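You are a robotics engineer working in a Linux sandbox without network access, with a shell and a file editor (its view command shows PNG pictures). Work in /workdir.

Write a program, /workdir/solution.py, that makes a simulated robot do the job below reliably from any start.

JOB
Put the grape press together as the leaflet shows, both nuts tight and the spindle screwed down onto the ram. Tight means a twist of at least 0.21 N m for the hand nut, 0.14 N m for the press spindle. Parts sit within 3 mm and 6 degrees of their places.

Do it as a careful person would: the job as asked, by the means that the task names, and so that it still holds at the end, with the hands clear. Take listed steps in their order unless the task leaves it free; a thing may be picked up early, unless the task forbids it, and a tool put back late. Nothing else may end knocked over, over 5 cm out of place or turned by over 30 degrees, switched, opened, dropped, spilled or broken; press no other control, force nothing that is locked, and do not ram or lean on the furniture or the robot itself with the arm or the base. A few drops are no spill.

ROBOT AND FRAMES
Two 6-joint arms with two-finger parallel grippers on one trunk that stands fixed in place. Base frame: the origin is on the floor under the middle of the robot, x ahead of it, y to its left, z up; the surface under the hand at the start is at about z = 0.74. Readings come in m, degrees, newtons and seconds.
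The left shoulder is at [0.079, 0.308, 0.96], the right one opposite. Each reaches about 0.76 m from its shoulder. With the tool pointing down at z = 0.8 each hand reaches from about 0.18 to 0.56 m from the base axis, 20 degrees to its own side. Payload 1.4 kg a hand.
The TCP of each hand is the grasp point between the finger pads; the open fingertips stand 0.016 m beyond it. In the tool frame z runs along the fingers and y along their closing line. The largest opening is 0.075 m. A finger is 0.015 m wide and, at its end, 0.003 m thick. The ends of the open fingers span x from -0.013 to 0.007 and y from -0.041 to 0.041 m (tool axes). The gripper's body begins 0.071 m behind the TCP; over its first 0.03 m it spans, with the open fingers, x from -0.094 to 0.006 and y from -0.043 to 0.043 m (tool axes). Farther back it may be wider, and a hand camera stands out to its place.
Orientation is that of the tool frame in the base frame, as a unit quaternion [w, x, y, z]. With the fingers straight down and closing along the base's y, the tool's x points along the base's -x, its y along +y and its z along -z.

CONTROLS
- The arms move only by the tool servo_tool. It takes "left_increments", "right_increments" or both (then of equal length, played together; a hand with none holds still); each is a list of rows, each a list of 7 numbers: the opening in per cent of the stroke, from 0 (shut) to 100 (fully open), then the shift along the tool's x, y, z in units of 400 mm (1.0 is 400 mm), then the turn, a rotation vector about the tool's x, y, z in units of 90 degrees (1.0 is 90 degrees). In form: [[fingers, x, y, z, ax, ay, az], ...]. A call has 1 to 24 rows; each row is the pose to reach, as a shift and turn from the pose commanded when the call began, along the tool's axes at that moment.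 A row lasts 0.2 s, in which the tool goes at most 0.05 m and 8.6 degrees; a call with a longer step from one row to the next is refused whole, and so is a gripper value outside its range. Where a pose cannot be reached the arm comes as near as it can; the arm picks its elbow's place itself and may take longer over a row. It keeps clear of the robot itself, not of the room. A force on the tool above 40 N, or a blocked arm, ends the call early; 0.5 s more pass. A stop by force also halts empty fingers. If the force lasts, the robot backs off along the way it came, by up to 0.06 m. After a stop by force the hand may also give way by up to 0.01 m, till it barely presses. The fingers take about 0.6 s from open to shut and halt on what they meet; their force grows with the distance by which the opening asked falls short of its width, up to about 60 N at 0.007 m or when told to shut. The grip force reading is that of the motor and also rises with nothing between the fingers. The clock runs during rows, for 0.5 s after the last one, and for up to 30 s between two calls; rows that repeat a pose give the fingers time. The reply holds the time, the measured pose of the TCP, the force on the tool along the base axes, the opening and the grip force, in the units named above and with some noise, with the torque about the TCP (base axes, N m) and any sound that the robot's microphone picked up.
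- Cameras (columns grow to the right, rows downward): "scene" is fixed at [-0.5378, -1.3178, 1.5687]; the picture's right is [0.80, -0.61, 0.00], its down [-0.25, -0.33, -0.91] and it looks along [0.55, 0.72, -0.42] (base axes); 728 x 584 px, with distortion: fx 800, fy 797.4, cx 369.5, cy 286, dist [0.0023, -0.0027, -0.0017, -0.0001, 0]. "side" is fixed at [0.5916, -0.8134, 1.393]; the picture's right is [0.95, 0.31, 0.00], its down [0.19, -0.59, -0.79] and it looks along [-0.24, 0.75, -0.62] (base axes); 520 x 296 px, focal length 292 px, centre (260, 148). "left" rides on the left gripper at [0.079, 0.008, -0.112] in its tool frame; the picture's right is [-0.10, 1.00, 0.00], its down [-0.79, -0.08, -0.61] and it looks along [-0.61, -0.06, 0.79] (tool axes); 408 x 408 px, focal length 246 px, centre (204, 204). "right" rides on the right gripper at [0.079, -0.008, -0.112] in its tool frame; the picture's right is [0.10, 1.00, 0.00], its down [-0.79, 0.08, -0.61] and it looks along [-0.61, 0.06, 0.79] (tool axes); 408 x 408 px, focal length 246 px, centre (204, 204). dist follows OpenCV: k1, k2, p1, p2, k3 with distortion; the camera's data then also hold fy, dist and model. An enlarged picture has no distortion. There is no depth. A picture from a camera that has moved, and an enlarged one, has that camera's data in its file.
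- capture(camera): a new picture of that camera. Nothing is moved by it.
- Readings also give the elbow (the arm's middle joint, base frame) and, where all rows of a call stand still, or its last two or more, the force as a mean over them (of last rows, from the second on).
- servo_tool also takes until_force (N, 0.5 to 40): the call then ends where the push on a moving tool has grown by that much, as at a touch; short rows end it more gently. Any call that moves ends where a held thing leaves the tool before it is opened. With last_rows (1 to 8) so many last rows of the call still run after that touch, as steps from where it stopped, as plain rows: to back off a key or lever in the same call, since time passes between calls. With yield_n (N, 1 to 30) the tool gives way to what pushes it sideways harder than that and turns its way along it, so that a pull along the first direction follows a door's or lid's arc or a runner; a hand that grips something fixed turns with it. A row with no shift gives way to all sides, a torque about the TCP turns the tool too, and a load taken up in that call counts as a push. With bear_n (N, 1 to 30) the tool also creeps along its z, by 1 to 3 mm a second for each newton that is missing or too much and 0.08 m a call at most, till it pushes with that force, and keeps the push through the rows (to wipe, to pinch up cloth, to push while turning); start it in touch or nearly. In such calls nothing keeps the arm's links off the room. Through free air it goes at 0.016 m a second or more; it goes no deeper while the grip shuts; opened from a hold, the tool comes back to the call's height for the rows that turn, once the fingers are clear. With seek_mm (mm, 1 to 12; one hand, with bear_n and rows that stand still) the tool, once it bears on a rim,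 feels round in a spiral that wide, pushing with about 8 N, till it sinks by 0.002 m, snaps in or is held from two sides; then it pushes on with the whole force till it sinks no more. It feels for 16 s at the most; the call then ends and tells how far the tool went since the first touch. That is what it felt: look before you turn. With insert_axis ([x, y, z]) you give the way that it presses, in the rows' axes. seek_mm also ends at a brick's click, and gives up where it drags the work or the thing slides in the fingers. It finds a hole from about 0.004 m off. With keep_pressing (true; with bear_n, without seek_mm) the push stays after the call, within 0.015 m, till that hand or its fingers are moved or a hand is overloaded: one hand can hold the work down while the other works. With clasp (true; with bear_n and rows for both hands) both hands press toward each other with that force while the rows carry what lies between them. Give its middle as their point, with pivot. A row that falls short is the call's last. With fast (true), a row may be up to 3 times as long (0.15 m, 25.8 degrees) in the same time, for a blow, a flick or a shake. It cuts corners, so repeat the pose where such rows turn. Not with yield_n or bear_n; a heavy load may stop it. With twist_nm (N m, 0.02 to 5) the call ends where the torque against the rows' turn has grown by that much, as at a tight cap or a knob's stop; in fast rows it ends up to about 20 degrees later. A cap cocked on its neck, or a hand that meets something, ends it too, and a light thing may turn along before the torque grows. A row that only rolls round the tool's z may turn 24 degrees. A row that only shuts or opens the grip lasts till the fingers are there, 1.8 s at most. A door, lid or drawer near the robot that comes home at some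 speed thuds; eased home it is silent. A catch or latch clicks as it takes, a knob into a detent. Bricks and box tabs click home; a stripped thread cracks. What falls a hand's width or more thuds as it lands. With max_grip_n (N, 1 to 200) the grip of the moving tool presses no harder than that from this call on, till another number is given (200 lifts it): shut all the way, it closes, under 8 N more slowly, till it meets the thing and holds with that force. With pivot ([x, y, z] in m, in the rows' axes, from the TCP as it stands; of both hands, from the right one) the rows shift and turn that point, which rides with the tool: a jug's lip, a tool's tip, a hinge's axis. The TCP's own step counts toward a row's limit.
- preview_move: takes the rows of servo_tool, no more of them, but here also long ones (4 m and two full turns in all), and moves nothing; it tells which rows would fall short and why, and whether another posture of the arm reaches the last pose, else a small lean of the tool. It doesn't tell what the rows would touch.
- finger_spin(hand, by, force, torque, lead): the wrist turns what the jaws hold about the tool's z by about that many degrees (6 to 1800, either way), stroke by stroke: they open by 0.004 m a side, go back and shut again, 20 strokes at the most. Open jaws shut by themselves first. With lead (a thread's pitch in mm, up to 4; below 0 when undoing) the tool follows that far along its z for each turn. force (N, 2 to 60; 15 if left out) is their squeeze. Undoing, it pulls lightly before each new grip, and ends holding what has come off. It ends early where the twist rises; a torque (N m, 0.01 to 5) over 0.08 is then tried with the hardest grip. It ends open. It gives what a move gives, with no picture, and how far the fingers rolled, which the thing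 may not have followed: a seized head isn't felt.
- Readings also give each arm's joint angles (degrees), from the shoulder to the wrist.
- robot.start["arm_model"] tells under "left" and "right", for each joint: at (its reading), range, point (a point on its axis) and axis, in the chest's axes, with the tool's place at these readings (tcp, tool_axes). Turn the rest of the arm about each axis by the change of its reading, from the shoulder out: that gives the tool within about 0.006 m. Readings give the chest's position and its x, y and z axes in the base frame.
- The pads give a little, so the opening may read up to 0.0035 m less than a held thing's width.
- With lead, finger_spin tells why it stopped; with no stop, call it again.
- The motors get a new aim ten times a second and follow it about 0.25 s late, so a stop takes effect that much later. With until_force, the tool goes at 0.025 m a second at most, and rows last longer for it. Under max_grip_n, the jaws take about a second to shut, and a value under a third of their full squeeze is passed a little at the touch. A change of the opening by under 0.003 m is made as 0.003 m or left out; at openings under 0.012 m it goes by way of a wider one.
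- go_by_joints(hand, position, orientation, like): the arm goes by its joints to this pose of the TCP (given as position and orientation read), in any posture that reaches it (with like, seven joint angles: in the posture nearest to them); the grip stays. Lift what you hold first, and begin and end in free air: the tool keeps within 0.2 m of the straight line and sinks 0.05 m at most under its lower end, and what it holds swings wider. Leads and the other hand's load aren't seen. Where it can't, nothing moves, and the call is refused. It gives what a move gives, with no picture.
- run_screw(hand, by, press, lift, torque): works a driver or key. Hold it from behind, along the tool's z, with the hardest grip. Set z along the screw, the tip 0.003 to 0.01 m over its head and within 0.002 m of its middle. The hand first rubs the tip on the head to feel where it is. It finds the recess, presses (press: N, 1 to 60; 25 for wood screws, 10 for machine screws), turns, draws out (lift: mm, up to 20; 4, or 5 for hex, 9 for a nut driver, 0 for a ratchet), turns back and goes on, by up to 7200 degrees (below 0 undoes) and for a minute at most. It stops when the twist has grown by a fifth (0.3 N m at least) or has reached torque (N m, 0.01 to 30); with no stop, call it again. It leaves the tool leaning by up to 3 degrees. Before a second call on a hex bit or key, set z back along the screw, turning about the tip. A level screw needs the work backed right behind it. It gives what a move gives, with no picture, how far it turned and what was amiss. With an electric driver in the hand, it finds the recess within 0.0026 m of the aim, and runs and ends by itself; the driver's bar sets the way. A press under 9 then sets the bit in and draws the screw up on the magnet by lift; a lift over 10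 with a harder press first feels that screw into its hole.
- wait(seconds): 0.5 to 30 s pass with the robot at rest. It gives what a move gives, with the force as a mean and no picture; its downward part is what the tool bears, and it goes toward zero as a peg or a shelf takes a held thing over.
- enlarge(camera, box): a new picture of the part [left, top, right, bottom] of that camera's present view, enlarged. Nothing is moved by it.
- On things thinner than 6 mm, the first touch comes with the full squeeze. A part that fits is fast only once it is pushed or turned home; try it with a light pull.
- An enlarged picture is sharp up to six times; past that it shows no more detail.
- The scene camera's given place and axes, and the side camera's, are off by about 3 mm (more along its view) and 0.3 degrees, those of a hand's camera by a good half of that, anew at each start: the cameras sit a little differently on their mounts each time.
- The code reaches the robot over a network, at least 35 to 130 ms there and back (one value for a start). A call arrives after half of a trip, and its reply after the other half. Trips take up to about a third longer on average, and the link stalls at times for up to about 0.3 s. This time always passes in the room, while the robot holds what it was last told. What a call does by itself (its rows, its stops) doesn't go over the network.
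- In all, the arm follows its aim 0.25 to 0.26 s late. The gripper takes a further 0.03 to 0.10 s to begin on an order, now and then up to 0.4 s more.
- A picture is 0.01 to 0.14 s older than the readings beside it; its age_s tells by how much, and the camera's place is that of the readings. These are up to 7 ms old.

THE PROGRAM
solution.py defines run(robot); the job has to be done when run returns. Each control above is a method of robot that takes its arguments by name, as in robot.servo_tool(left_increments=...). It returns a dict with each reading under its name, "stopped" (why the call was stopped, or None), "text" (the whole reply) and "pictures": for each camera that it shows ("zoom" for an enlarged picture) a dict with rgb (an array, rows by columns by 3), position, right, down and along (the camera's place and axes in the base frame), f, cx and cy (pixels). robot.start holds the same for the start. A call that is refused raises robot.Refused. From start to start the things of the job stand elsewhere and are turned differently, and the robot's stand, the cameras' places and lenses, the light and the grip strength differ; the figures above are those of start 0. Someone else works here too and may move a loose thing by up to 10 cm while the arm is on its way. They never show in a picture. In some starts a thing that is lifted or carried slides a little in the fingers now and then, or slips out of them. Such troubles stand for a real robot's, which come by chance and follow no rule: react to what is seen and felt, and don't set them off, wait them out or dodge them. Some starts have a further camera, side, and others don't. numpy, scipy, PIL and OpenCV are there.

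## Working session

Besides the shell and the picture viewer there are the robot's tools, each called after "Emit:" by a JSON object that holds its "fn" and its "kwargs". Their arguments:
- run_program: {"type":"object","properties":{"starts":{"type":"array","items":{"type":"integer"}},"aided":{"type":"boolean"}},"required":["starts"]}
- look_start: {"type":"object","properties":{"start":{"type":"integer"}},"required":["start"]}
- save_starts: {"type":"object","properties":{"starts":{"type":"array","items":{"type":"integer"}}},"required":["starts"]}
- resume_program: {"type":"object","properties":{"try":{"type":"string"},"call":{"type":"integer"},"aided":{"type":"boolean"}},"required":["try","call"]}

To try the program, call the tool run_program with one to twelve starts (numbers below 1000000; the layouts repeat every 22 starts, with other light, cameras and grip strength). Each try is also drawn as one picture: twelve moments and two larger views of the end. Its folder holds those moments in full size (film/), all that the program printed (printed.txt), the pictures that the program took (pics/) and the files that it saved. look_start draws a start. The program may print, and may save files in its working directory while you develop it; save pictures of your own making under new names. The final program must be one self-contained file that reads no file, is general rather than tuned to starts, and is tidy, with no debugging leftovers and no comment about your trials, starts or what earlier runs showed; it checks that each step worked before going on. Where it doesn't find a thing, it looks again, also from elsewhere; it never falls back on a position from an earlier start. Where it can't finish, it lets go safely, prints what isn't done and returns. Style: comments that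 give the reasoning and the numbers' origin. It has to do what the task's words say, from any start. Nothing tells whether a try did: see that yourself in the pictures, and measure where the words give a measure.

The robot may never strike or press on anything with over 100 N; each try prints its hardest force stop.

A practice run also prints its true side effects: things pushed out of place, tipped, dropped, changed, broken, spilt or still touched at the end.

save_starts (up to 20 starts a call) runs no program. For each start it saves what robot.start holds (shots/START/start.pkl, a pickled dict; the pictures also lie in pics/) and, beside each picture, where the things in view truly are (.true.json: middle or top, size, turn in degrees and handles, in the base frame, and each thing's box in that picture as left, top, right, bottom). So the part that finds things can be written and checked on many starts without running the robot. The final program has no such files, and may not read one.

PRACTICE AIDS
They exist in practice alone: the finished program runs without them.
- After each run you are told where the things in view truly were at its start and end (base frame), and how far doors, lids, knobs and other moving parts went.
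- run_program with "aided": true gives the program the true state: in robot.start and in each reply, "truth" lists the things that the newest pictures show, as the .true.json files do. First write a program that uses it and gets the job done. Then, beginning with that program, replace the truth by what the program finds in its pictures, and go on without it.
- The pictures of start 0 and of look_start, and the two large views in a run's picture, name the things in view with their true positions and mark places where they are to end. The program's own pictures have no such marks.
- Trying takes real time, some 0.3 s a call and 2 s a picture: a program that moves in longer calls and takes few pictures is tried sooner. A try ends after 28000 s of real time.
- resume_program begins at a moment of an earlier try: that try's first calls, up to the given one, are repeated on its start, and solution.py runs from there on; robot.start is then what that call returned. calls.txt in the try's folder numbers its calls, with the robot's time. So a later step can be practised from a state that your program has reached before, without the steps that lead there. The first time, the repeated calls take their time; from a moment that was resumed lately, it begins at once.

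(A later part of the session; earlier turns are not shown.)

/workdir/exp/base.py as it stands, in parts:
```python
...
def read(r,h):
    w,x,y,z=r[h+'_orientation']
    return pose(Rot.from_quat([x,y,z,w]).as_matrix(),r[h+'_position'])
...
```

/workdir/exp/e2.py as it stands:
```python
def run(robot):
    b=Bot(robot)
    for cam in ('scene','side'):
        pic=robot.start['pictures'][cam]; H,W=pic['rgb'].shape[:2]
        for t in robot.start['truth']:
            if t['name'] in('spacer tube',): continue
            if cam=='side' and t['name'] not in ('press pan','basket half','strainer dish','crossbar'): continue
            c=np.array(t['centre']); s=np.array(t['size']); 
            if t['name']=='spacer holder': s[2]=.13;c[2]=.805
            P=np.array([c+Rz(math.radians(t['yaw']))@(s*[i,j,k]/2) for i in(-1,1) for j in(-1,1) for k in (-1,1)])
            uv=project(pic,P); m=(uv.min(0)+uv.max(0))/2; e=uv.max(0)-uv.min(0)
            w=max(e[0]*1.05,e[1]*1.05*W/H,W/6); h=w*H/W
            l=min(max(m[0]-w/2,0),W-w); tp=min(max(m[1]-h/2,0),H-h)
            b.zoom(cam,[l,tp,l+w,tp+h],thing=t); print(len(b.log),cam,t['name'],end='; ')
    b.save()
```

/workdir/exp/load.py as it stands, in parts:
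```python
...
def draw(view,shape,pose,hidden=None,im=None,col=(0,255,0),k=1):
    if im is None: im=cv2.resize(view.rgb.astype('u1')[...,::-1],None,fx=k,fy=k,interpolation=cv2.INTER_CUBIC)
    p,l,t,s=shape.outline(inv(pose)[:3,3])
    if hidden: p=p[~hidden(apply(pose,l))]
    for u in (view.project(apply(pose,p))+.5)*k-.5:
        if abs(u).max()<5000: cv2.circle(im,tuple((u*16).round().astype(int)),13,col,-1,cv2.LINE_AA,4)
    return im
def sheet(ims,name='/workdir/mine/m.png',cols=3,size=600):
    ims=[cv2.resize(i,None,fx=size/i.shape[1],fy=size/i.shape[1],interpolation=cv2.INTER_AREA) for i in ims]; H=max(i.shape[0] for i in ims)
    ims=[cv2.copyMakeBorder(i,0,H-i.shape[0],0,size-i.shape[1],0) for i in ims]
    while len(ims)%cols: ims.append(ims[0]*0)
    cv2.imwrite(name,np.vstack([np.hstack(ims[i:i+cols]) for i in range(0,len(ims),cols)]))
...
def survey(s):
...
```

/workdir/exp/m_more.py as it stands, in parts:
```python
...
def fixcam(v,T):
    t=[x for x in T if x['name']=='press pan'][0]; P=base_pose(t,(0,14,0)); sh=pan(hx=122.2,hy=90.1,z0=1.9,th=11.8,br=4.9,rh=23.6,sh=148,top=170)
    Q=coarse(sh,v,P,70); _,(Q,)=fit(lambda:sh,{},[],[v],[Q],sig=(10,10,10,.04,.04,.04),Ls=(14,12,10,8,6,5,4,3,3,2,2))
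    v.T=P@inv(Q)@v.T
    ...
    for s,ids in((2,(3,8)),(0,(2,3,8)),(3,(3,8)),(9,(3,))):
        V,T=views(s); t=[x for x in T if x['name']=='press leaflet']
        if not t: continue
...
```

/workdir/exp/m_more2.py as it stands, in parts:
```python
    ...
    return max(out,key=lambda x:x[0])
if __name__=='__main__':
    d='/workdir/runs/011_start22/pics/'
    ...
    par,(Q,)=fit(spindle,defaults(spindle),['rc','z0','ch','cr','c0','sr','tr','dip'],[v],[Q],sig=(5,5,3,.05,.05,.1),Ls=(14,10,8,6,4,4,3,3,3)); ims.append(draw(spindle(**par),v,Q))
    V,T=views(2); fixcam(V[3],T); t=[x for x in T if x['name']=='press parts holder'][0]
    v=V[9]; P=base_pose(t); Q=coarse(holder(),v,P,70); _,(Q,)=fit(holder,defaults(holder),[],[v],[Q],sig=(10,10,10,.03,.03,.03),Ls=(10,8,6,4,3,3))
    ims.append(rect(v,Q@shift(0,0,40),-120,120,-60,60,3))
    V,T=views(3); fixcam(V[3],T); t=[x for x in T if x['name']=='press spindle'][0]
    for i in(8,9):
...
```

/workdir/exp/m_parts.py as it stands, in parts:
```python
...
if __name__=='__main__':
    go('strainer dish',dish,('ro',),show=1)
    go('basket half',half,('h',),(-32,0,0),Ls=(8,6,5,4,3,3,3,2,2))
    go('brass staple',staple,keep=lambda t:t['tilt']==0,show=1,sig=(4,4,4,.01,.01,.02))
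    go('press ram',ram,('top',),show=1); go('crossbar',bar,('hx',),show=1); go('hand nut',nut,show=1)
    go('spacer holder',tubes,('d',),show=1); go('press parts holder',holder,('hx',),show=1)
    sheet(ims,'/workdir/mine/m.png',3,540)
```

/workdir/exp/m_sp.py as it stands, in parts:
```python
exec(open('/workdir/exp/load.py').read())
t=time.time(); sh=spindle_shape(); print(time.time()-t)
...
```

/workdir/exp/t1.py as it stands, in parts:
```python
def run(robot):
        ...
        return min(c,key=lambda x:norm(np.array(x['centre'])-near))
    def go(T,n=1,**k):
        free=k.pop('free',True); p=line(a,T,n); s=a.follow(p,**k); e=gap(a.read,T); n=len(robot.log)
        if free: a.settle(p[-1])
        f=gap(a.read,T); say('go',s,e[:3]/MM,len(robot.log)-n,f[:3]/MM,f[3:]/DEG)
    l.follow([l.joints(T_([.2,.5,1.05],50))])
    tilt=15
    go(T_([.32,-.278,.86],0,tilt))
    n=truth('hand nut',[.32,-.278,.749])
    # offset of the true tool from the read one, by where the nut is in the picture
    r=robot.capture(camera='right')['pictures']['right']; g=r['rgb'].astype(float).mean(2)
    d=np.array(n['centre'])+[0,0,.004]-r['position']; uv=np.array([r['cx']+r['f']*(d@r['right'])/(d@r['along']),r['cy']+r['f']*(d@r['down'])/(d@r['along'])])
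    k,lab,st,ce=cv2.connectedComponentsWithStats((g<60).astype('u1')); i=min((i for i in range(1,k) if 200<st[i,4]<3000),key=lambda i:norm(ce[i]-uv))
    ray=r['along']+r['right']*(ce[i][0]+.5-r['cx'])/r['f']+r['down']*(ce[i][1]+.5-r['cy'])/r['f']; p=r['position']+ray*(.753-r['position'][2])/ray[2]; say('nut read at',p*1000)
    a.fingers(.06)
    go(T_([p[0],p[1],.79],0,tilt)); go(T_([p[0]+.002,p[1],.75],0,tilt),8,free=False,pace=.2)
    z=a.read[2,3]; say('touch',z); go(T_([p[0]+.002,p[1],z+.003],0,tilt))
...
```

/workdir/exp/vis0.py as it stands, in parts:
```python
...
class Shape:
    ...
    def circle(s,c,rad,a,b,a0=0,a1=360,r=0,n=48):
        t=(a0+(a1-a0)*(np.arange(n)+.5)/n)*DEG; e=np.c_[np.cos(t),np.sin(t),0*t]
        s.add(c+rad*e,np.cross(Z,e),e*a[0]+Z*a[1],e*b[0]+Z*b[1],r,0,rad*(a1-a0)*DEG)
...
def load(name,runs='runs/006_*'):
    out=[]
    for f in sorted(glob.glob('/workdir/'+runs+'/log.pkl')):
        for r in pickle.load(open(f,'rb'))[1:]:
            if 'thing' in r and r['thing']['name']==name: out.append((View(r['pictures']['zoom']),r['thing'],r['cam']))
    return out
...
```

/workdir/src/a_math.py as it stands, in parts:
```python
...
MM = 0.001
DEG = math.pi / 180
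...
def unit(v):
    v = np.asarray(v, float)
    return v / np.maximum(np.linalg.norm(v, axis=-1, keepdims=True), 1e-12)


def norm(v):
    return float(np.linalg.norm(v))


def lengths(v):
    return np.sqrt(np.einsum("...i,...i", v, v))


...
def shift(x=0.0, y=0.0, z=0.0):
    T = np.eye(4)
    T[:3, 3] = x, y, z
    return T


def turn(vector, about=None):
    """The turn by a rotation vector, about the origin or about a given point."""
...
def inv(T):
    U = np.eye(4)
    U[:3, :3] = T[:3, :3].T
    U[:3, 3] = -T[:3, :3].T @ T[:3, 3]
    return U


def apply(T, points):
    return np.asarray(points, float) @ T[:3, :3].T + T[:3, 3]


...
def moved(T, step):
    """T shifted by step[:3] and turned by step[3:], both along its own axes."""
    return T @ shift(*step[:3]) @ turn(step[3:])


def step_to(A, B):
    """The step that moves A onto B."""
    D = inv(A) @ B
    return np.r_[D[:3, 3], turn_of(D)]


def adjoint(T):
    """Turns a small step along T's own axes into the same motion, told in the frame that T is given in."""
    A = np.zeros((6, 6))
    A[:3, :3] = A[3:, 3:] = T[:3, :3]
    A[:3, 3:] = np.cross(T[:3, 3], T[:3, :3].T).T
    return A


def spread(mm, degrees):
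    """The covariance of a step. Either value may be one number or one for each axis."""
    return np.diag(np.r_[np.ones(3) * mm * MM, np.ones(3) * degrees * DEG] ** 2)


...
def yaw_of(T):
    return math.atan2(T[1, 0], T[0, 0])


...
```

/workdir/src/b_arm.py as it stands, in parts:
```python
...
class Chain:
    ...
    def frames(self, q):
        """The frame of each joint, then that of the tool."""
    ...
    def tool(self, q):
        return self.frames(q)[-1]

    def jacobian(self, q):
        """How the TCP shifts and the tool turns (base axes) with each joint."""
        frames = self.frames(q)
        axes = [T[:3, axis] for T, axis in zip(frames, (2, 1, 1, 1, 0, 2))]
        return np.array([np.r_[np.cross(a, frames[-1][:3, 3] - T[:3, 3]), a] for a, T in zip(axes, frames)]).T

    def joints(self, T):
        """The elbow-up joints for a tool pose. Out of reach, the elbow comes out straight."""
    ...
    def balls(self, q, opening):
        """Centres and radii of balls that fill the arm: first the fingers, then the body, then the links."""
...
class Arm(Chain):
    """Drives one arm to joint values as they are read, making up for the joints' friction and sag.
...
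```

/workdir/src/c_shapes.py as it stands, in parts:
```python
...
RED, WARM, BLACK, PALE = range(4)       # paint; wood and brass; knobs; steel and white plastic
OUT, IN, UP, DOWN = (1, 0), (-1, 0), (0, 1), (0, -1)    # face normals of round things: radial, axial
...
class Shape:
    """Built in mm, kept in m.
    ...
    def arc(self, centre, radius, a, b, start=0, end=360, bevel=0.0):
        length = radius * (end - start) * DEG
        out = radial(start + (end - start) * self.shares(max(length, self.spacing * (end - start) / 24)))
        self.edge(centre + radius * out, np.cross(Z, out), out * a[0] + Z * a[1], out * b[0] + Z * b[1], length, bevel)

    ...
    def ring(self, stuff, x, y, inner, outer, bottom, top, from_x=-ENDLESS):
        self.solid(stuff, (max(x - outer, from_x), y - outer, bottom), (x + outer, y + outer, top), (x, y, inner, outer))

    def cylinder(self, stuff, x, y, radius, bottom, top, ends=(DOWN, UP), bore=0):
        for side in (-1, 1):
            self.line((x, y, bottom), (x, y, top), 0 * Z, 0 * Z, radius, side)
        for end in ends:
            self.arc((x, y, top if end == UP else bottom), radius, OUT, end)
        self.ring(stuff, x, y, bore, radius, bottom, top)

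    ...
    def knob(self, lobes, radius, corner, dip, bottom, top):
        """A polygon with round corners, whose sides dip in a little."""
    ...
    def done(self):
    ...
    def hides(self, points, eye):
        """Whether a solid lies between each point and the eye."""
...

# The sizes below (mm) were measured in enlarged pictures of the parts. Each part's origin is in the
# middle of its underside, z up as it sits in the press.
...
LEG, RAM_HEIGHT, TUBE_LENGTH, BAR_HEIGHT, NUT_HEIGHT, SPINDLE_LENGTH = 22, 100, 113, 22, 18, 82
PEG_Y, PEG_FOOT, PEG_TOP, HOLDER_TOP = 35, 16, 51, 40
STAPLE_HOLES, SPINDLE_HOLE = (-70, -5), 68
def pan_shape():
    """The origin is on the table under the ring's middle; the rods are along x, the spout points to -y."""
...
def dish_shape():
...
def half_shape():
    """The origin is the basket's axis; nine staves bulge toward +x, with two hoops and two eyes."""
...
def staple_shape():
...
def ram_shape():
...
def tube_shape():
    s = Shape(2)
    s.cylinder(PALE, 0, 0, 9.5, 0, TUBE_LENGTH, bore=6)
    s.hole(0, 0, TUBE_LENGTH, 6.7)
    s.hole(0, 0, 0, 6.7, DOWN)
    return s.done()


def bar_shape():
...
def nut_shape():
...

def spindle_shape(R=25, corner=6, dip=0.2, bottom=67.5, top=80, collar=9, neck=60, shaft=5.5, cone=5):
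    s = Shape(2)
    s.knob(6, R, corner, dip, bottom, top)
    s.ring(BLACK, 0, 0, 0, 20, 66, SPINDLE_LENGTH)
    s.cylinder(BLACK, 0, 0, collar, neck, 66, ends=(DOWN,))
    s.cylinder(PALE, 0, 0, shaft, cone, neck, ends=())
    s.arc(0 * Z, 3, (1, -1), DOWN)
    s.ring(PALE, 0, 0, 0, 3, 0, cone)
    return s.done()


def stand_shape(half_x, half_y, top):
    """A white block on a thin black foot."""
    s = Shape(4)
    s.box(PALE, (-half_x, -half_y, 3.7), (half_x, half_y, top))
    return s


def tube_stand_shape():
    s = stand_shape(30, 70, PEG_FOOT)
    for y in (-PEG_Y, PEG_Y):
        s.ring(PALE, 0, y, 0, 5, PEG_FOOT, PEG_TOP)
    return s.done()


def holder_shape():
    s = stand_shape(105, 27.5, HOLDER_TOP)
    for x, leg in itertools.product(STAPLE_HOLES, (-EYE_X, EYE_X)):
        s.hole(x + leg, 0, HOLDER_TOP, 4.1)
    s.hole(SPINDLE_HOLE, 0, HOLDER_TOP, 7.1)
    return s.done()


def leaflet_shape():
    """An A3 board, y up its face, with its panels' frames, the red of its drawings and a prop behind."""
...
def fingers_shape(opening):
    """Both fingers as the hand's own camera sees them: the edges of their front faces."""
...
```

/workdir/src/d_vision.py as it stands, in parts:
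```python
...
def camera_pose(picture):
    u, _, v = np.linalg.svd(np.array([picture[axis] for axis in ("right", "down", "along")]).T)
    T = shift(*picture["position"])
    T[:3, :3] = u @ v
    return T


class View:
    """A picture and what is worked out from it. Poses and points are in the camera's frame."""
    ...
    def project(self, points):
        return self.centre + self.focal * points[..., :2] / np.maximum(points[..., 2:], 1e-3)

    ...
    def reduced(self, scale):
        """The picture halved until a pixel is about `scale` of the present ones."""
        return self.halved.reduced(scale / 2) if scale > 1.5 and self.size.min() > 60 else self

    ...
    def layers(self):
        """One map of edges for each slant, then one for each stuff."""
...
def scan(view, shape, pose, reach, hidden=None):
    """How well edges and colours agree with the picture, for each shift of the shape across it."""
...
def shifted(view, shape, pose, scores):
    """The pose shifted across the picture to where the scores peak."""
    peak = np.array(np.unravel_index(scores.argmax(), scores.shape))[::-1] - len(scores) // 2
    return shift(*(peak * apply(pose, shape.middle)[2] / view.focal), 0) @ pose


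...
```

View /workdir/mine/m.png

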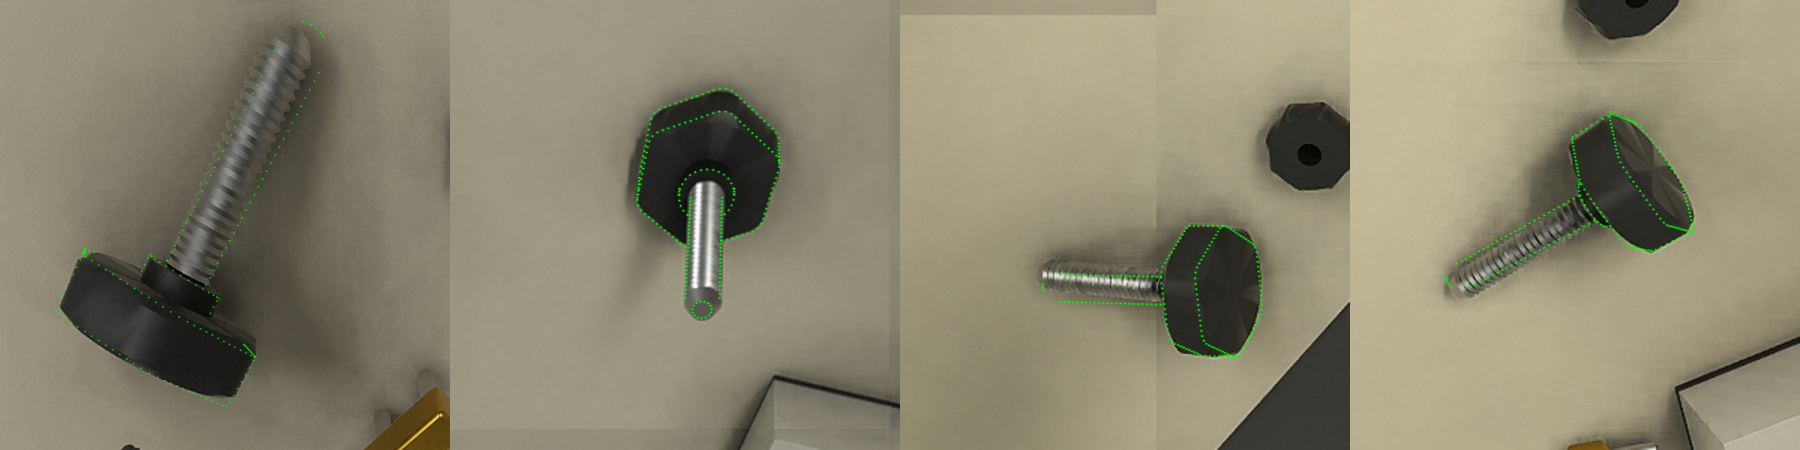

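```bash
cd /workdir; python - <<'E'
s=open('src/c_shapes.py').read()
i=s.index('def spindle_shape'); j=s.index('def stand_shape')
s=s[:i]+'''def spindle_shape():
    s = Shape(2)
    s.knob(6, 25, 5.5, 0.1, 67.8, 81.2)
    s.ring(BLACK, 0, 0, 0, 20, 66.5, SPINDLE_LENGTH - 0.5)
    s.cylinder(BLACK, 0, 0, 9.2, 60.5, 66.5, ends=(DOWN,))
    s.cylinder(PALE, 0, 0, 5.5, 5, 60.5, ends=())
    s.arc(0 * Z, 3, (1, -1), DOWN)
    s.ring(PALE, 0, 0, 0, 3, 0, 5)
    return s.done()


'''+s[j:]
s+='''

def trunk_shape():
    """The beam that carries the arms, the column under it and the mast on it; the origin is the chest."""
    s = Shape(50)
    s.box(BLACK, (-190, -440, -125), (135, 440, -67))
    s.solid(BLACK, (-130, -90, -900), (50, 90, -125))
    s.ring(BLACK, 0, 0, 0, 32, -67, 800)
    return s.done()
'''
open('src/c_shapes.py','w').write(s)
E
cat > src/e_kinds.py <<'E'


# ---------------------------------------------------------------------------
# The kinds of things: how they lie on the table, and where the fingers can take them
# ---------------------------------------------------------------------------
TABLE = 0.74
UPRIGHT = np.eye(4)


def tipped(axis, degrees, height):
    """A way to lie: tipped about an axis, with the origin that many mm over the table."""
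    return shift(0, 0, height * MM) @ turn(axis * degrees * DEG)


class Kind:
    """`period` is the turn about its z (degrees) after which it looks the same; 0 for a smooth round thing."""

    def __init__(self, name, shape, count, period, rests=(UPRIGHT,)):
        self.name, self.shape, self.count, self.period, self.rests = name, shape, count, period, rests
        self.round = period < 90
        self.stuff = int(np.bincount(shape.stuff, np.where(shape.stuff == PALE, 0.25, 1)).argmax())

    def lying(self, step):
        """Its poses on the table, `step` degrees apart, each with its middle over the origin."""
        poses = []
        for rest in self.rests:
            standing = abs(rest[2, 2]) > 0.99
            yaws = np.arange(0, max(self.period, 1) if standing else 360, step)
            rolls = (0, self.period / 2) if self.round and self.period and not standing else (0,)
            for yaw, roll in itertools.product(yaws, rolls):
                pose = turn(Z * yaw * DEG) @ rest @ turn(Z * roll * DEG)
                poses.append(shift(*-apply(pose, self.shape.middle)[:2], TABLE) @ pose)
        return poses


PAN = Kind("pan", pan_shape(), 1, 360)
LEAFLET = Kind("leaflet", leaflet_shape(), 1, 360, [tipped(X, 60, 5)])
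HOLDER = Kind("parts holder", holder_shape(), 1, 360)
TUBE_STAND = Kind("spacer holder", tube_stand_shape(), 1, 180)
DISH = Kind("strainer dish", dish_shape(), 1, 0)
HALF = Kind("basket half", half_shape(), 2, 360)
STAPLE = Kind("staple", staple_shape(), 2, 180, [UPRIGHT, tipped(X, 90, 6)])
RAM = Kind("ram", ram_shape(), 1, 0)
TUBE = Kind("spacer tube", tube_shape(), 2, 0)
BAR = Kind("crossbar", bar_shape(), 1, 180)
NUT = Kind("nut", nut_shape(), 2, 45)
SPINDLE = Kind("spindle", spindle_shape(), 1, 60, [tipped(Y, 73, 5), tipped(X, 180, SPINDLE_LENGTH), UPRIGHT])
# Large things first: once they are known, their pieces can't be taken for small ones.
KINDS = PAN, LEAFLET, HALF, RAM, BAR, HOLDER, DISH, TUBE_STAND, TUBE, SPINDLE, NUT, STAPLE
E
cat > src/f_belief.py <<'E'


# ---------------------------------------------------------------------------
# One Kalman filter holds the errors of the arms, the cameras and the things together. The
# readings are off by millimetres and degrees, so every picture also calibrates the arm.
# ---------------------------------------------------------------------------
class Frame:
    """A pose relative to a parent frame (None: the base), known to within a small step along its own axes."""

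    def __init__(self, belief, parent, local, doubt):
        self.belief, self.parent, self.local = belief, parent, local
        self.terms = belief.add(self, doubt)

    @property
    def pose(self):
        return self.local if self.parent is None else self.parent.pose @ self.local

    def motions(self):
        """How each of the filter's terms would move this frame, told in the base frame."""
        M = self.belief.motions(self.parent)
        M[:, self.terms] += adjoint(self.pose)
        return M

    def correct(self, error):
        self.local = moved(self.local, error)


class Hand(Frame):
    """Where an arm's tool truly is: each joint's reading is off by a fixed part and one that wanders with posture."""

    FIXED, WANDER, BACKLASH = 1.2 * DEG, 0.2 * DEG, 0.03 * DEG

    def __init__(self, belief, arm):
        super().__init__(belief, None, None, np.diag(np.repeat([self.FIXED, self.WANDER], 6)) ** 2)
        self.arm, self.errors, self.aged_at = arm, np.zeros(12), arm.q

    @property
    def offset(self):
        return self.errors[:6] + self.errors[6:]

    @property
    def q(self):
        return self.arm.q + self.offset

    @property
    def pose(self):
        return self.arm.tool(self.q)

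    def motions(self):
        M = self.belief.motions(None)
        M[:, self.terms] = np.tile(adjoint(shift(*self.pose[:3, 3])) @ self.arm.jacobian(self.q), 2)
        return M

    def correct(self, error):
        self.errors += error

    def age(self):
        """Forgets the wandering part as far as the arm has moved; a joint that has stirred may have backlash."""
        travel = np.abs(self.arm.q - self.aged_at)
        self.aged_at = self.arm.q
        kept = math.exp(-norm(travel) / (120 * DEG))
        terms, P = np.arange(self.terms.start + 6, self.terms.stop), self.belief.doubt
        self.errors[6:] *= kept
        P[terms] *= kept
        P[:, terms] *= kept
        P[terms, terms] += (1 - kept ** 2) * self.WANDER ** 2 + np.minimum(travel / 4, self.BACKLASH) ** 2


class Belief:
    def __init__(self):
        self.frames, self.doubt = [], np.zeros((0, 0))

    def add(self, frame, doubt):
        terms = slice(len(self.doubt), len(self.doubt) + len(doubt))
        self.doubt = np.pad(self.doubt, (0, len(doubt)))
        self.doubt[terms, terms] = doubt
        self.frames.append(frame)
        return terms

    def motions(self, frame):
        return np.zeros((6, len(self.doubt))) if frame is None else frame.motions()

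    def between(self, frame, other):
        """The frame's pose in the other's, and how the filter's terms move it along its own axes."""
        pose = frame.pose
        H = adjoint(inv(pose)) @ (frame.motions() - self.motions(other))
        return pose if other is None else inv(other.pose) @ pose, H

    def doubt_between(self, frame, other):
        H = self.between(frame, other)[1]
        return H @ self.doubt @ H.T

    def loosen(self, frame, doubt):
        self.doubt[frame.terms, frame.terms] += doubt

    def restart(self, frame, parent, local, doubt):
        frame.parent, frame.local = parent, local
        self.doubt[frame.terms] = self.doubt[:, frame.terms] = 0
        self.loosen(frame, doubt)

    def attach(self, frame, parent):
        """Lets the frame ride on another parent from now on."""
        local, H = self.between(frame, parent)
        frame.parent, frame.local = parent, local
        change = np.eye(len(self.doubt))
        change[frame.terms] = H
        self.doubt = change @ self.doubt @ change.T

    def fuse(self, frame, other, pose, weight, pull=0):
        """Takes in that the frame lies at `pose` in the other's, with that inverse covariance."""
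        total = np.zeros(len(self.doubt))
        for _ in range(2):
            expected, H = self.between(frame, other)
            gain = self.doubt @ H.T @ np.linalg.inv(np.eye(6) + weight @ H @ self.doubt @ H.T)
            errors = gain @ (weight @ (step_to(expected, pose) + H @ total) + pull)
            for each in self.frames:
                each.correct((errors - total)[each.terms])
            total = errors
        self.doubt -= gain @ weight @ H @ self.doubt
        self.doubt = (self.doubt + self.doubt.T) / 2
E
cat > src/g_world.py <<'E'


# ---------------------------------------------------------------------------
# The world: finding the things and keeping track of them
# ---------------------------------------------------------------------------
ARM_REACH = 0.80        # nothing of the job lies farther from both shoulders


def along_base(pose, doubt):
    """A covariance given along the base axes, told along the pose's own."""
    A = adjoint(inv(pose) @ shift(*pose[:3, 3]))
    return A @ doubt @ A.T


class Thing(Frame):
    def __init__(self, belief, kind):
        super().__init__(belief, None, UPRIGHT, np.zeros((6, 6)))
        self.kind, self.shape = kind, kind.shape
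        self.known = False      # whether it has been found, and not lost since
        self.socket = None      # the prepared place that it sits in

    @property
    def middle(self):
        return apply(self.pose, self.shape.middle)


class Socket:
    """A prepared place for a kind of part, on the pan or in a holder; `entry` is the way down into it, in mm."""

    def __init__(self, owner, kind, local, entry, loose=(1, 1, 0.3)):
        self.owner, self.kind, self.local, self.entry, self.loose = owner, kind, local, entry, loose

    @property
    def pose(self):
        return self.owner.pose @ self.local


class Camera(Frame):
    def __init__(self, belief, name, picture, hand=None):
        given = camera_pose(picture)
        if hand:
            given = inv(hand.arm.read) @ given
        super().__init__(belief, hand, given, spread(2, 0.25) if hand else spread(np.array([3, 3, 6]), 0.3))
        self.name, self.given = name, given
        self.whole = View.of(picture)


class World:
    def __init__(self, robot):
        self.robot, self.belief = robot, Belief()
        self.hands = [Hand(self.belief, Arm(robot, side)) for side in ("left", "right")]
        hands = {hand.arm.side: hand for hand in self.hands}
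        self.cameras = {name: Camera(self.belief, name, picture, hands.get(name))
                        for name, picture in robot.start["pictures"].items()}
        self.things = [Thing(self.belief, kind) for kind in KINDS for _ in range(kind.count)]
        self.trunk = trunk_shape(), shift(*robot.start["chest position"])
        holder, stand = self.all(HOLDER)[0], self.all(TUBE_STAND)[0]
        self.sockets = [Socket(stand, TUBE, shift(0, y * MM, PEG_FOOT * MM), PEG_TOP - PEG_FOOT) for y in (-PEG_Y, PEG_Y)]
        self.sockets += [Socket(holder, STAPLE, shift(x * MM, 0, (HOLDER_TOP - LEG) * MM), LEG) for x in STAPLE_HOLES]
        self.sockets += [Socket(holder, SPINDLE, shift(SPINDLE_HOLE * MM, 0, 4 * MM), HOLDER_TOP - 4, (1, 1, 4))]

    def all(self, kind):
        return [thing for thing in self.things if thing.kind is kind]

    def known(self, but=()):
        return [thing for thing in self.things if thing.known and thing not in but]

    # --- pictures

    def picture(self, camera, points=None):
        """A new View: the whole picture, or enlarged to the given points in the base frame."""
        if points is None:
            picture = self.robot.capture(camera=camera.name)["pictures"][camera.name]
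        else:
            whole = camera.whole
            pixels = np.clip(whole.project(apply(inv(camera.pose), points)), 0, whole.size)
            low, high = pixels.min(axis=0), pixels.max(axis=0)
            # Past six times an enlarged picture shows nothing more.
            size = np.floor(whole.size * np.clip(((high - low) / whole.size).max(), 1 / 6, 1))
            corner = np.round(np.clip((low + high - size) / 2, 0, whole.size - size))
            box = [int(v) for v in (*corner, *(corner + size))]
            picture = self.robot.enlarge(camera=camera.name, box=box)["pictures"]["zoom"]
        if camera.parent:
            # The camera's place has more digits than the hand's reading.
            arm = camera.parent.arm
            arm.read = camera_pose(picture) @ inv(camera.given)
            arm.q = arm.joints(arm.read)
        for hand in self.hands:
            hand.age()
        return View.of(picture)

    def robot_balls(self, camera):
        """The balls of both arms in a camera's frame, without those round the camera itself."""
        centres, radii = map(np.concatenate, zip(*(hand.arm.balls(hand.q, hand.arm.opening) for hand in self.hands)))
        centres = apply(inv(camera.pose), centres)
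        ahead = centres[:, 2] > radii + 0.012
        return centres[ahead], radii[ahead] + 0.8 * MM

    def cover(self, camera, shape, pose, but=()):
        """A test of which points (camera's frame) on a shape are hidden by the robot or by other things."""
        middle, to_camera = apply(pose, shape.middle), inv(camera.pose)

        def in_the_way(centres, radii):
            along = np.clip(centres @ middle / (middle @ middle), 0, 1)
            return lengths(centres - along[..., None] * middle) < radii + shape.radius + 0.03

        centres, radii = self.robot_balls(camera)
        near = in_the_way(centres, radii)
        centres, radii = centres[near], radii[near]
        solids = [(thing.shape, to_camera @ thing.pose) for thing in self.known(but)]
        solids = [(s, inv(T)) for s, T in solids if in_the_way(apply(T, s.middle), s.radius)]
        if not camera.parent:
            solids.append((self.trunk[0], inv(to_camera @ self.trunk[1])))

        def hidden(points):
            along = np.clip(points @ centres.T / (points ** 2).sum(axis=1)[:, None], 0, 1)
            covered = (lengths(centres - along[..., None] * points[:, None]) < radii).any(axis=1)
            for solid, T in solids:
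                covered |= solid.hides(apply(T, points), T[:3, 3])
            return covered
        return hidden

    def fit(self, view, camera, thing, extra=spread(1, 0.5)):
        """The best Fit of a thing, searched for as widely as it is in doubt, and by `extra` more."""
        guess, shape = inv(camera.pose) @ thing.pose, thing.shape
        doubt = self.belief.doubt_between(thing, camera) + extra
        hidden = self.cover(camera, shape, guess, [thing])
        # A fit draws in turns of some 4 degrees; where more is in doubt, it starts from several.
        turning = doubt[3:, 3:] * (np.outer(X + Y, X + Y) if thing.kind.round else 1)
        variances, axes = np.linalg.eigh(turning)
        count = min(int(2 * math.sqrt(variances[-1]) / (5 * DEG)), 5)
        turns = [axes[:, -1] * k * 5 * DEG for k in range(-count, count + 1)]
        lobed = thing.kind.round and thing.kind.period and doubt[5, 5] > (5 * DEG) ** 2
        rolls = np.arange(-2, 2) * thing.kind.period / 4 * DEG if lobed else [0]
        fits = [Fit(view, shape, guess, doubt, hidden, guess @ turn(v, shape.middle) @ turn(Z * roll))
                for v, roll in itertools.product(turns, rolls)]
        return max(fits, key=lambda fit: fit.support + 0.5 * fit.colour)

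    def take(self, fit, frame, camera):
        """Takes a Fit into the filter. Shapes and edges are true only to tenths of a mm, and less in depth."""
        distance = norm(fit.pose[:3, 3])
        ray = unit(inv(fit.pose)[:3, 3])
        floor = spread(0.15, 0.15 + 0.02 / fit.shape.radius)
        floor[:3, :3] += np.outer(ray, ray) * (distance * (0.002 + 0.12 * MM / fit.shape.radius)) ** 2
        soften = np.linalg.inv(np.eye(6) + fit.weight @ floor)
        self.belief.fuse(frame, camera, fit.pose, soften @ fit.weight, soften @ fit.pull)

    def in_view(self, view, camera, thing):
        points = apply(inv(camera.pose) @ thing.pose, thing.shape.skin)
        return (view.inside(view.project(points)) & (points[:, 2] > 0.02)).mean()

    def track(self, view, camera, things):
        """Measures the things in a picture, the large ones first. Returns those that were seen."""
        seen = []
        for thing in sorted(things, key=self.things.index):
            if self.in_view(view, camera, thing) > 0.15:
                fit = self.fit(view, camera, thing)
                if fit.share > 0.2 and fit.support > 0.55 and fit.colour > 0.55:
                    self.take(fit, thing, camera)
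                    seen.append(thing)
        return seen

    def see_fingers(self, view, camera):
        """Finds how the camera truly sits on its hand, from the fingers in its picture."""
        hand = camera.parent
        fit = Fit(view, fingers_shape(hand.arm.opening), inv(camera.local), self.belief.doubt_between(hand, camera))
        if fit.support > 0.6:
            self.take(fit, hand, camera)

    # --- searching

    def clashes(self, kind, pose, camera):
        """Whether a thing at this pose would lie inside a known one, or mostly behind them."""
        points, eye = apply(pose, kind.shape.spots[:80]), camera.pose[:3, 3]
        inside, behind = np.zeros((2, len(points)), bool)
        for other in self.known():
            T = inv(other.pose)
            if norm(other.middle - pose[:3, 3]) < other.shape.radius + 2 * kind.shape.radius + 0.2:
                inside |= other.shape.distance(apply(T, points)) < 1.5 * MM
                behind |= other.shape.hides(apply(T, points), apply(T, eye))
        return inside.mean() > 0.15 or behind.mean() > 0.6

    def propose(self, view, camera, kind):
        """Poses on the table at which the picture suggests a thing of this kind, the likeliest first."""
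        shape, to_camera, eye = kind.shape, inv(camera.pose), camera.pose[:3, 3]
        pitch = max(0.04, 0.6 * shape.radius)
        poses = kind.lying(12 if shape.radius > 0.04 else 20)
        cells = np.array([(x, y, 0) for x in np.arange(-0.4, 0.95, pitch) for y in np.arange(-1.1, 1.1, pitch)])
        cells = cells[np.min([lengths((cells - hand.arm.base)[:, :2]) for hand in self.hands], axis=0) < ARM_REACH + shape.radius]
        middles = apply(to_camera, cells + apply(poses[0], shape.middle))
        scales = view.focal / np.maximum(middles[:, 2], 1e-3)
        margins = -scales * (pitch / 2 + (kind is LEAFLET) * shape.radius / 2)
        shown = view.inside(view.project(middles), margins[:, None]) & (middles[:, 2] > 0.12) & (lengths(middles) < 0.8)
        found = []
        for cell, middle, scale in zip(cells[shown], middles[shown], scales[shown]):
            level = view.reduced(shape.radius * scale / 26)
            scale *= level.focal / view.focal
            reach = min(math.ceil(0.62 * pitch * scale), WIDEST_SCAN)
            near = int(reach + 0.7 * shape.radius * scale)
            x, y = np.maximum(np.round(level.project(middle)).astype(int) - near, 0)
            around = level.layers[:, y:y + 2 * near, x:x + 2 * near]
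            cue = (around[:SLANTS].max(axis=0) > 0.3) * around[-1] if kind.stuff == PALE else around[SLANTS + kind.stuff]
            if cue.sum() < 0.08 * (shape.radius * scale) ** 2:
                continue
            for pose in poses:
                guess = to_camera @ shift(*cell) @ pose
                edges, colour = scan(level, shape, guess, reach)
                scores = edges + 0.4 * colour
                found.append((scores.max(), pose, shifted(level, shape, guess, scores)))
        proposals = []
        for score, pose, guess in sorted(found, key=lambda entry: -entry[0])[:60]:
            middle, ray = apply(pose, shape.middle), apply(camera.pose @ guess, shape.middle) - eye
            pose = shift(*(eye + ray * (middle - eye)[2] / ray[2] - middle)) @ pose
            if score > 0.36 and len(proposals) < 8 and not self.clashes(kind, pose, camera):
                proposals.append((score, pose))
        return proposals

    def suppose(self, thing, pose, socket=None):
        """Starts the thing's estimate afresh, in a socket or free to slide and turn on the table."""
        thing.socket = socket
        spin = spread(0, Z * 20 * thing.kind.round)
        if socket:
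            self.belief.restart(thing, socket.owner, inv(socket.owner.pose) @ pose, spread(np.array(socket.loose), 1) + spin)
        else:
            self.belief.restart(thing, None, pose, along_base(pose, spread(np.array([8, 8, 0.3]), np.array([0.3, 0.3, 4]))) + spin)

    def search(self, view, camera, kinds):
        """Looks in a hand camera's picture for the missing things of these kinds."""
        for centre, radius in zip(*self.robot_balls(camera)):
            cv2.circle(view.blind, np.round(view.project(centre)).astype(int).tolist(),
                       int(view.focal * radius / centre[2]) + 2, 1.0, -1)
        for kind in kinds:
            missing = [thing for thing in self.all(kind) if not thing.known]
            if not missing:
                continue
            options = [(s.pose, s) for s in self.sockets if s.kind is kind and s.owner.known and self.vacant(s)]
            options += [(pose, None) for _, pose in self.propose(view, camera, kind)]
            rated = []
            for pose, socket in options:
                self.suppose(missing[0], pose, socket)
                fit = self.fit(view, camera, missing[0], spread(0, 0))
                if fit.share > (0.25 if kind is LEAFLET else 0.5) and fit.support > 0.5 and fit.colour > 0.6:
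                    rated.append((fit.support + 0.3 * fit.colour + 0.1 * bool(socket), fit, pose, socket))
            for _, fit, pose, socket in sorted(rated, key=lambda entry: -entry[0])[:4]:
                if missing and not self.clashes(kind, camera.pose @ fit.pose, camera):
                    if self.confirm(missing[0], camera, fit, pose, socket):
                        missing.pop(0)

    def confirm(self, thing, camera, fit, pose, socket):
        """Accepts a find if an enlarged picture bears it out."""
        self.suppose(thing, pose, socket)
        corners = apply(camera.pose @ fit.pose, thing.shape.skin)
        view = self.picture(camera, np.vstack([corners + 0.006, corners - 0.006]))
        doubt = self.belief.doubt_between(thing, camera)
        guess = inv(camera.pose) @ thing.pose
        closer = Fit(view, thing.shape, guess, doubt, self.cover(camera, thing.shape, guess), fit.pose)
        thing.known = closer.support > 0.6 and closer.colour > 0.6
        if thing.known:
            self.belief.loosen(thing, spread(0, 0) if socket else along_base(pose, spread(np.array([50, 50, 0]), Z * 20)))
            self.take(closer, thing, camera)
        return thing.known

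    def vacant(self, socket):
        return all(thing.socket is not socket for thing in self.known())
E
cat > exp/t_det.py <<'E'
exec(open('/workdir/exp/load.py').read())
NAMES={'press pan':PAN,'strainer dish':DISH,'basket half':HALF,'brass staple':STAPLE,'spacer tube':TUBE,'press ram':RAM,'crossbar':BAR,'hand nut':NUT,'press spindle':SPINDLE,'spacer holder':TUBE_STAND,'press parts holder':HOLDER,'press leaflet':LEAFLET}
CEN={PAN:(0,-14,85),HALF:(32,0,42.5),LEAFLET:(0,159,-19.5)}
def centre(kind,pose): return apply(pose,np.array(CEN[kind])*MM if kind in CEN else kind.shape.middle)
def miss(kind,pose,T):
    c=[t for t in T if NAMES[t['name']] is kind]
    if not c: return np.full(3,np.nan),0
    t=min(c,key=lambda t:norm(centre(kind,pose)-t['centre'])); d=(yaw_of(pose)/DEG-t['yaw'])
    return (centre(kind,pose)-t['centre'])*1000,0 if kind.round else (d+kind.period/2)%kind.period-kind.period/2
class Fake:
    def capture(s,camera): return {'pictures':{camera:s.v['pic']}}
    def enlarge(s,camera,box):
        s.n+=1; p=s.v['pic']; k=408/(box[2]-box[0]); im=cv2.resize(p['rgb'],None,fx=3,fy=3,interpolation=cv2.INTER_CUBIC)
        big=s.v['big']['rgb'].astype(float)
        for y in(0,408):
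            for x in(0,408,816): t=big[y:y+408,x:x+408]; im[y:y+408,x:x+408]=np.clip(t*im[y:y+408,x:x+408].mean((0,1))/t.mean((0,1)),0,255)
        im=cv2.resize(im[box[1]*3:box[3]*3,box[0]*3:box[2]*3],(408,408),interpolation=cv2.INTER_AREA if k<3 else cv2.INTER_CUBIC)
        return {'pictures':{'zoom':dict(p,rgb=im,f=p['f']*k,cx=(p['cx']-box[0])*k,cy=(p['cy']-box[1])*k)}}
VERB='-v' in sys.argv
_c=World.confirm
def confirm(s,thing,camera,fit,pose,socket):
    global LAST
    r=_c(s,thing,camera,fit,pose,socket); e,y=miss(thing.kind,camera.pose@fit.pose,T)
    if VERB or r!=(norm(e)<30): print('   ',i,thing.kind.name,'first %.2f %.2f %.2f'%(fit.share,fit.support,fit.colour),'zoom %.2f %.2f'%(LAST.support,LAST.colour),r,e.round(),round(y),bool(socket))
    return r
World.confirm=confirm
_f=Fit.__init__
def fi(s,*a,**k):
    global LAST
    _f(s,*a,**k); LAST=s
Fit.__init__=fi
if __name__=='__main__':
  for s in map(int,[a for a in sys.argv[1:] if a[0]!='-']):
    st,o,T=survey(s); R=Fake(); R.start=st; R.n=0; w=World(R); t0=time.time(); ims=[]
    park=np.array([50,-14.46,107.1,77.36,0,0])*DEG
    for h in w.hands: h.arm.q=park*[h.arm.sign,1,1,1,1,1]
    for i,v in enumerate(o):
        R.v=v; cam=w.cameras[v['side']]; cam.parent.arm.opening=v['opening']
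        if i==6: w.hands[0].arm.q=park
        view=w.picture(cam); w.see_fingers(view,cam); w.track(view,cam,w.known()); w.search(view,cam,KINDS)
        im=None
        for t in w.known(): im=draw(view,t.shape,inv(cam.pose)@t.pose,w.cover(cam,t.shape,inv(cam.pose)@t.pose,[t]),im,k=2)
        ims.append(draw(view,fingers_shape(v['opening']),inv(cam.local),None,im,(0,255,255),k=2)[:600])
    print('start',s,'%.0f s'%(time.time()-t0),R.n,'zooms; missing',[t.kind.name for t in w.things if not t.known])
    print('   ',' '.join('%s%s/%d'%(t.kind.name[-4:],miss(t.kind,t.pose,T)[0].round().astype(int).tolist(),miss(t.kind,t.pose,T)[1]) for t in w.known()).replace(', ',','))
    sheet(ims,cols=4,size=480)
E
python exp/t_det.py 2 -v 2>&1 | tail -50
```

```text
    2 staple first 0.93 1.00 0.79 zoom 0.82 0.93 True [ 4. 15. -0.] 2 False
    3 leaflet first 0.52 0.58 0.70 zoom 0.35 0.47 False [nan nan nan] 0 False
    3 basket half first 1.00 0.96 0.81 zoom 0.88 0.86 True [-3. 15.  0.] 0 False
    3 strainer dish first 0.75 0.59 0.98 zoom 0.15 0.93 False [ 178. -411.    0.] 0 False
    3 strainer dish first 1.00 0.58 0.99 zoom 0.27 0.93 False [376. -93.   1.] 0 False
    3 strainer dish first 1.00 0.55 0.99 zoom 0.29 0.95 False [478. -74.   1.] 0 False
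    3 strainer dish first 1.00 0.55 0.99 zoom 0.32 0.94 False [479. -73.   1.] 0 False
    3 spacer holder first 0.66 0.67 0.96 zoom 0.34 0.94 False [ 295. -417.    2.] -75 False
    3 spacer holder first 0.67 0.64 0.95 zoom 0.49 0.93 False [ 295. -400.    2.] -73 False
    3 spacer tube first 0.52 0.78 0.90 zoom 0.20 0.95 False [ 473. -390.  -15.] 0 False
    3 spacer tube first 0.91 0.60 0.99 zoom 0.51 0.95 False [ 314. -314.  -16.] 0 False
    3 spacer tube first 0.91 0.60 0.99 zoom 0.50 0.94 False [ 314. -314.  -16.] 0 False
    3 spacer tube first 0.91 0.59 0.99 zoom 0.52 0.95 False [ 313. -314.  -16.] 0 False
    3 staple first 0.59 0.72 0.93 zoom 0.36 0.96 False [-62. 536.  -0.] -38 False
    3 staple first 0.79 0.65 0.87 zoom 0.40 0.95 False [ 41.  -1. -13.] 2 False
    3 staple first 0.82 0.65 0.84 zoom 0.40 0.95 False [ 40.  -0. -13.] 2 False
    3 staple first 0.79 0.66 0.80 zoom 0.39 0.89 False [ 42.  -3. -13.] 2 False
    4 basket half first 0.96 0.93 0.77 zoom 0.87 0.84 True [-4. 14.  1.] 1 False
    4 strainer dish first 1.00 0.59 0.97 zoom 0.26 0.93 False [390. -75.   1.] 0 False
    4 strainer dish first 1.00 0.58 0.97 zoom 0.27 0.96 False [391. -78.   0.] 0 False
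    4 strainer dish first 1.00 0.56 0.99 zoom 0.32 0.92 False [ 475. -104.    0.] 0 False
    4 strainer dish first 1.00 0.56 0.99 zoom 0.33 0.91 False [ 474. -104.    0.] 0 False
    4 spacer holder first 1.00 0.73 0.98 zoom 0.37 0.87 False [ 406. -227.    2.] 25 False
    4 spacer holder first 1.00 0.73 0.97 zoom 0.31 0.88 False [ 424. -226.    1.] 24 False
    4 spacer holder first 1.00 0.73 0.97 zoom 0.38 0.84 False [ 421. -226.    2.] 24 False
    4 spacer tube first 1.00 0.81 0.99 zoom 0.39 0.98 False [  6.  19. -15.] 0 False
    4 spacer tube first 0.78 0.74 0.94 zoom 0.29 0.92 False [ -0.  19. -15.] 0 False
    4 spacer tube first 0.77 0.69 0.94 zoom 0.22 0.91 False [ -0.  19. -15.] 0 False
    4 spacer tube first 1.00 0.59 0.96 zoom 0.26 0.87 False [ 331. -180.  -15.] 0 False
    4 staple first 1.00 0.79 0.92 zoom 0.40 0.93 False [-63. 545.  -0.] -38 False
    4 staple first 1.00 0.78 0.92 zoom 0.40 0.94 False [-63. 545.  -0.] -38 False
    4 staple first 1.00 0.75 0.92 zoom 0.31 0.93 False [-60. 545.  -0.] -18 False
    5 leaflet first 0.40 0.60 0.70 zoom 0.35 0.70 False [nan nan nan] 0 False
    5 spacer tube first 1.00 0.73 0.98 zoom 0.44 0.96 False [ 10.  26. -15.] 0 False
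    5 spacer tube first 1.00 0.73 0.98 zoom 0.43 0.96 False [ 10.  26. -15.] 0 False
    5 spacer tube first 1.00 0.73 0.98 zoom 0.44 0.96 False [ 10.  26. -15.] 0 False
    5 staple first 1.00 0.88 0.68 zoom 0.44 0.59 False [152. 215. -13.] -59 False
    5 staple first 1.00 0.87 0.64 zoom 0.33 0.68 False [138. 216. -13.] 22 False
    6 spacer holder first 1.00 0.58 0.99 zoom 0.20 0.99 False [-111. -758.    3.] -69 False
    6 spacer holder first 1.00 0.58 0.99 zoom 0.21 0.99 False [-111. -759.    3.] -69 False
    6 spacer holder first 1.00 0.58 0.99 zoom 0.30 0.99 False [-111. -759.    2.] -69 False
    6 spacer holder first 1.00 0.53 0.99 zoom 0.28 0.99 False [-111. -796.    3.] -69 False
    6 staple first 1.00 0.98 0.89 zoom 0.82 0.93 True [4. 5. 1.] 8 False
    8 leaflet first 0.55 0.60 0.81 zoom 0.45 0.56 False [nan nan nan] 0 False
    8 strainer dish first 1.00 0.96 0.90 zoom 0.89 0.91 True [ 1. -2.  0.] 0 False
    8 spacer holder first 1.00 0.89 0.99 zoom 0.90 0.99 True [3. 2. 2.] 1 False
    8 spacer tube first 0.92 0.96 0.99 zoom 0.90 0.98 True [ 3. -1.  0.] 0 True
    9 leaflet first 0.49 0.76 0.70 zoom 0.45 0.70 False [nan nan nan] 0 False
start 2 69 s 81 zooms; missing ['leaflet']
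    pan[-2,-5,0]/0 half[2,-3,0]/-1 half[5,-4,0]/-1 ram[-7,-5,0]/0 sbar[-6,-2,0]/0 lder[-7,-6,2]/-1 dish[0,-1,1]/0 lder[3,1,2]/0 tube[-214,-983,-15]/0 tube[3,0,1]/0 ndle[-9,-5,-1]/0 nut[-9,-3,0]/0 nut[-6,-7,0]/0 aple[-6,-7,0]/0 aple[-9,-7,0]/0
```

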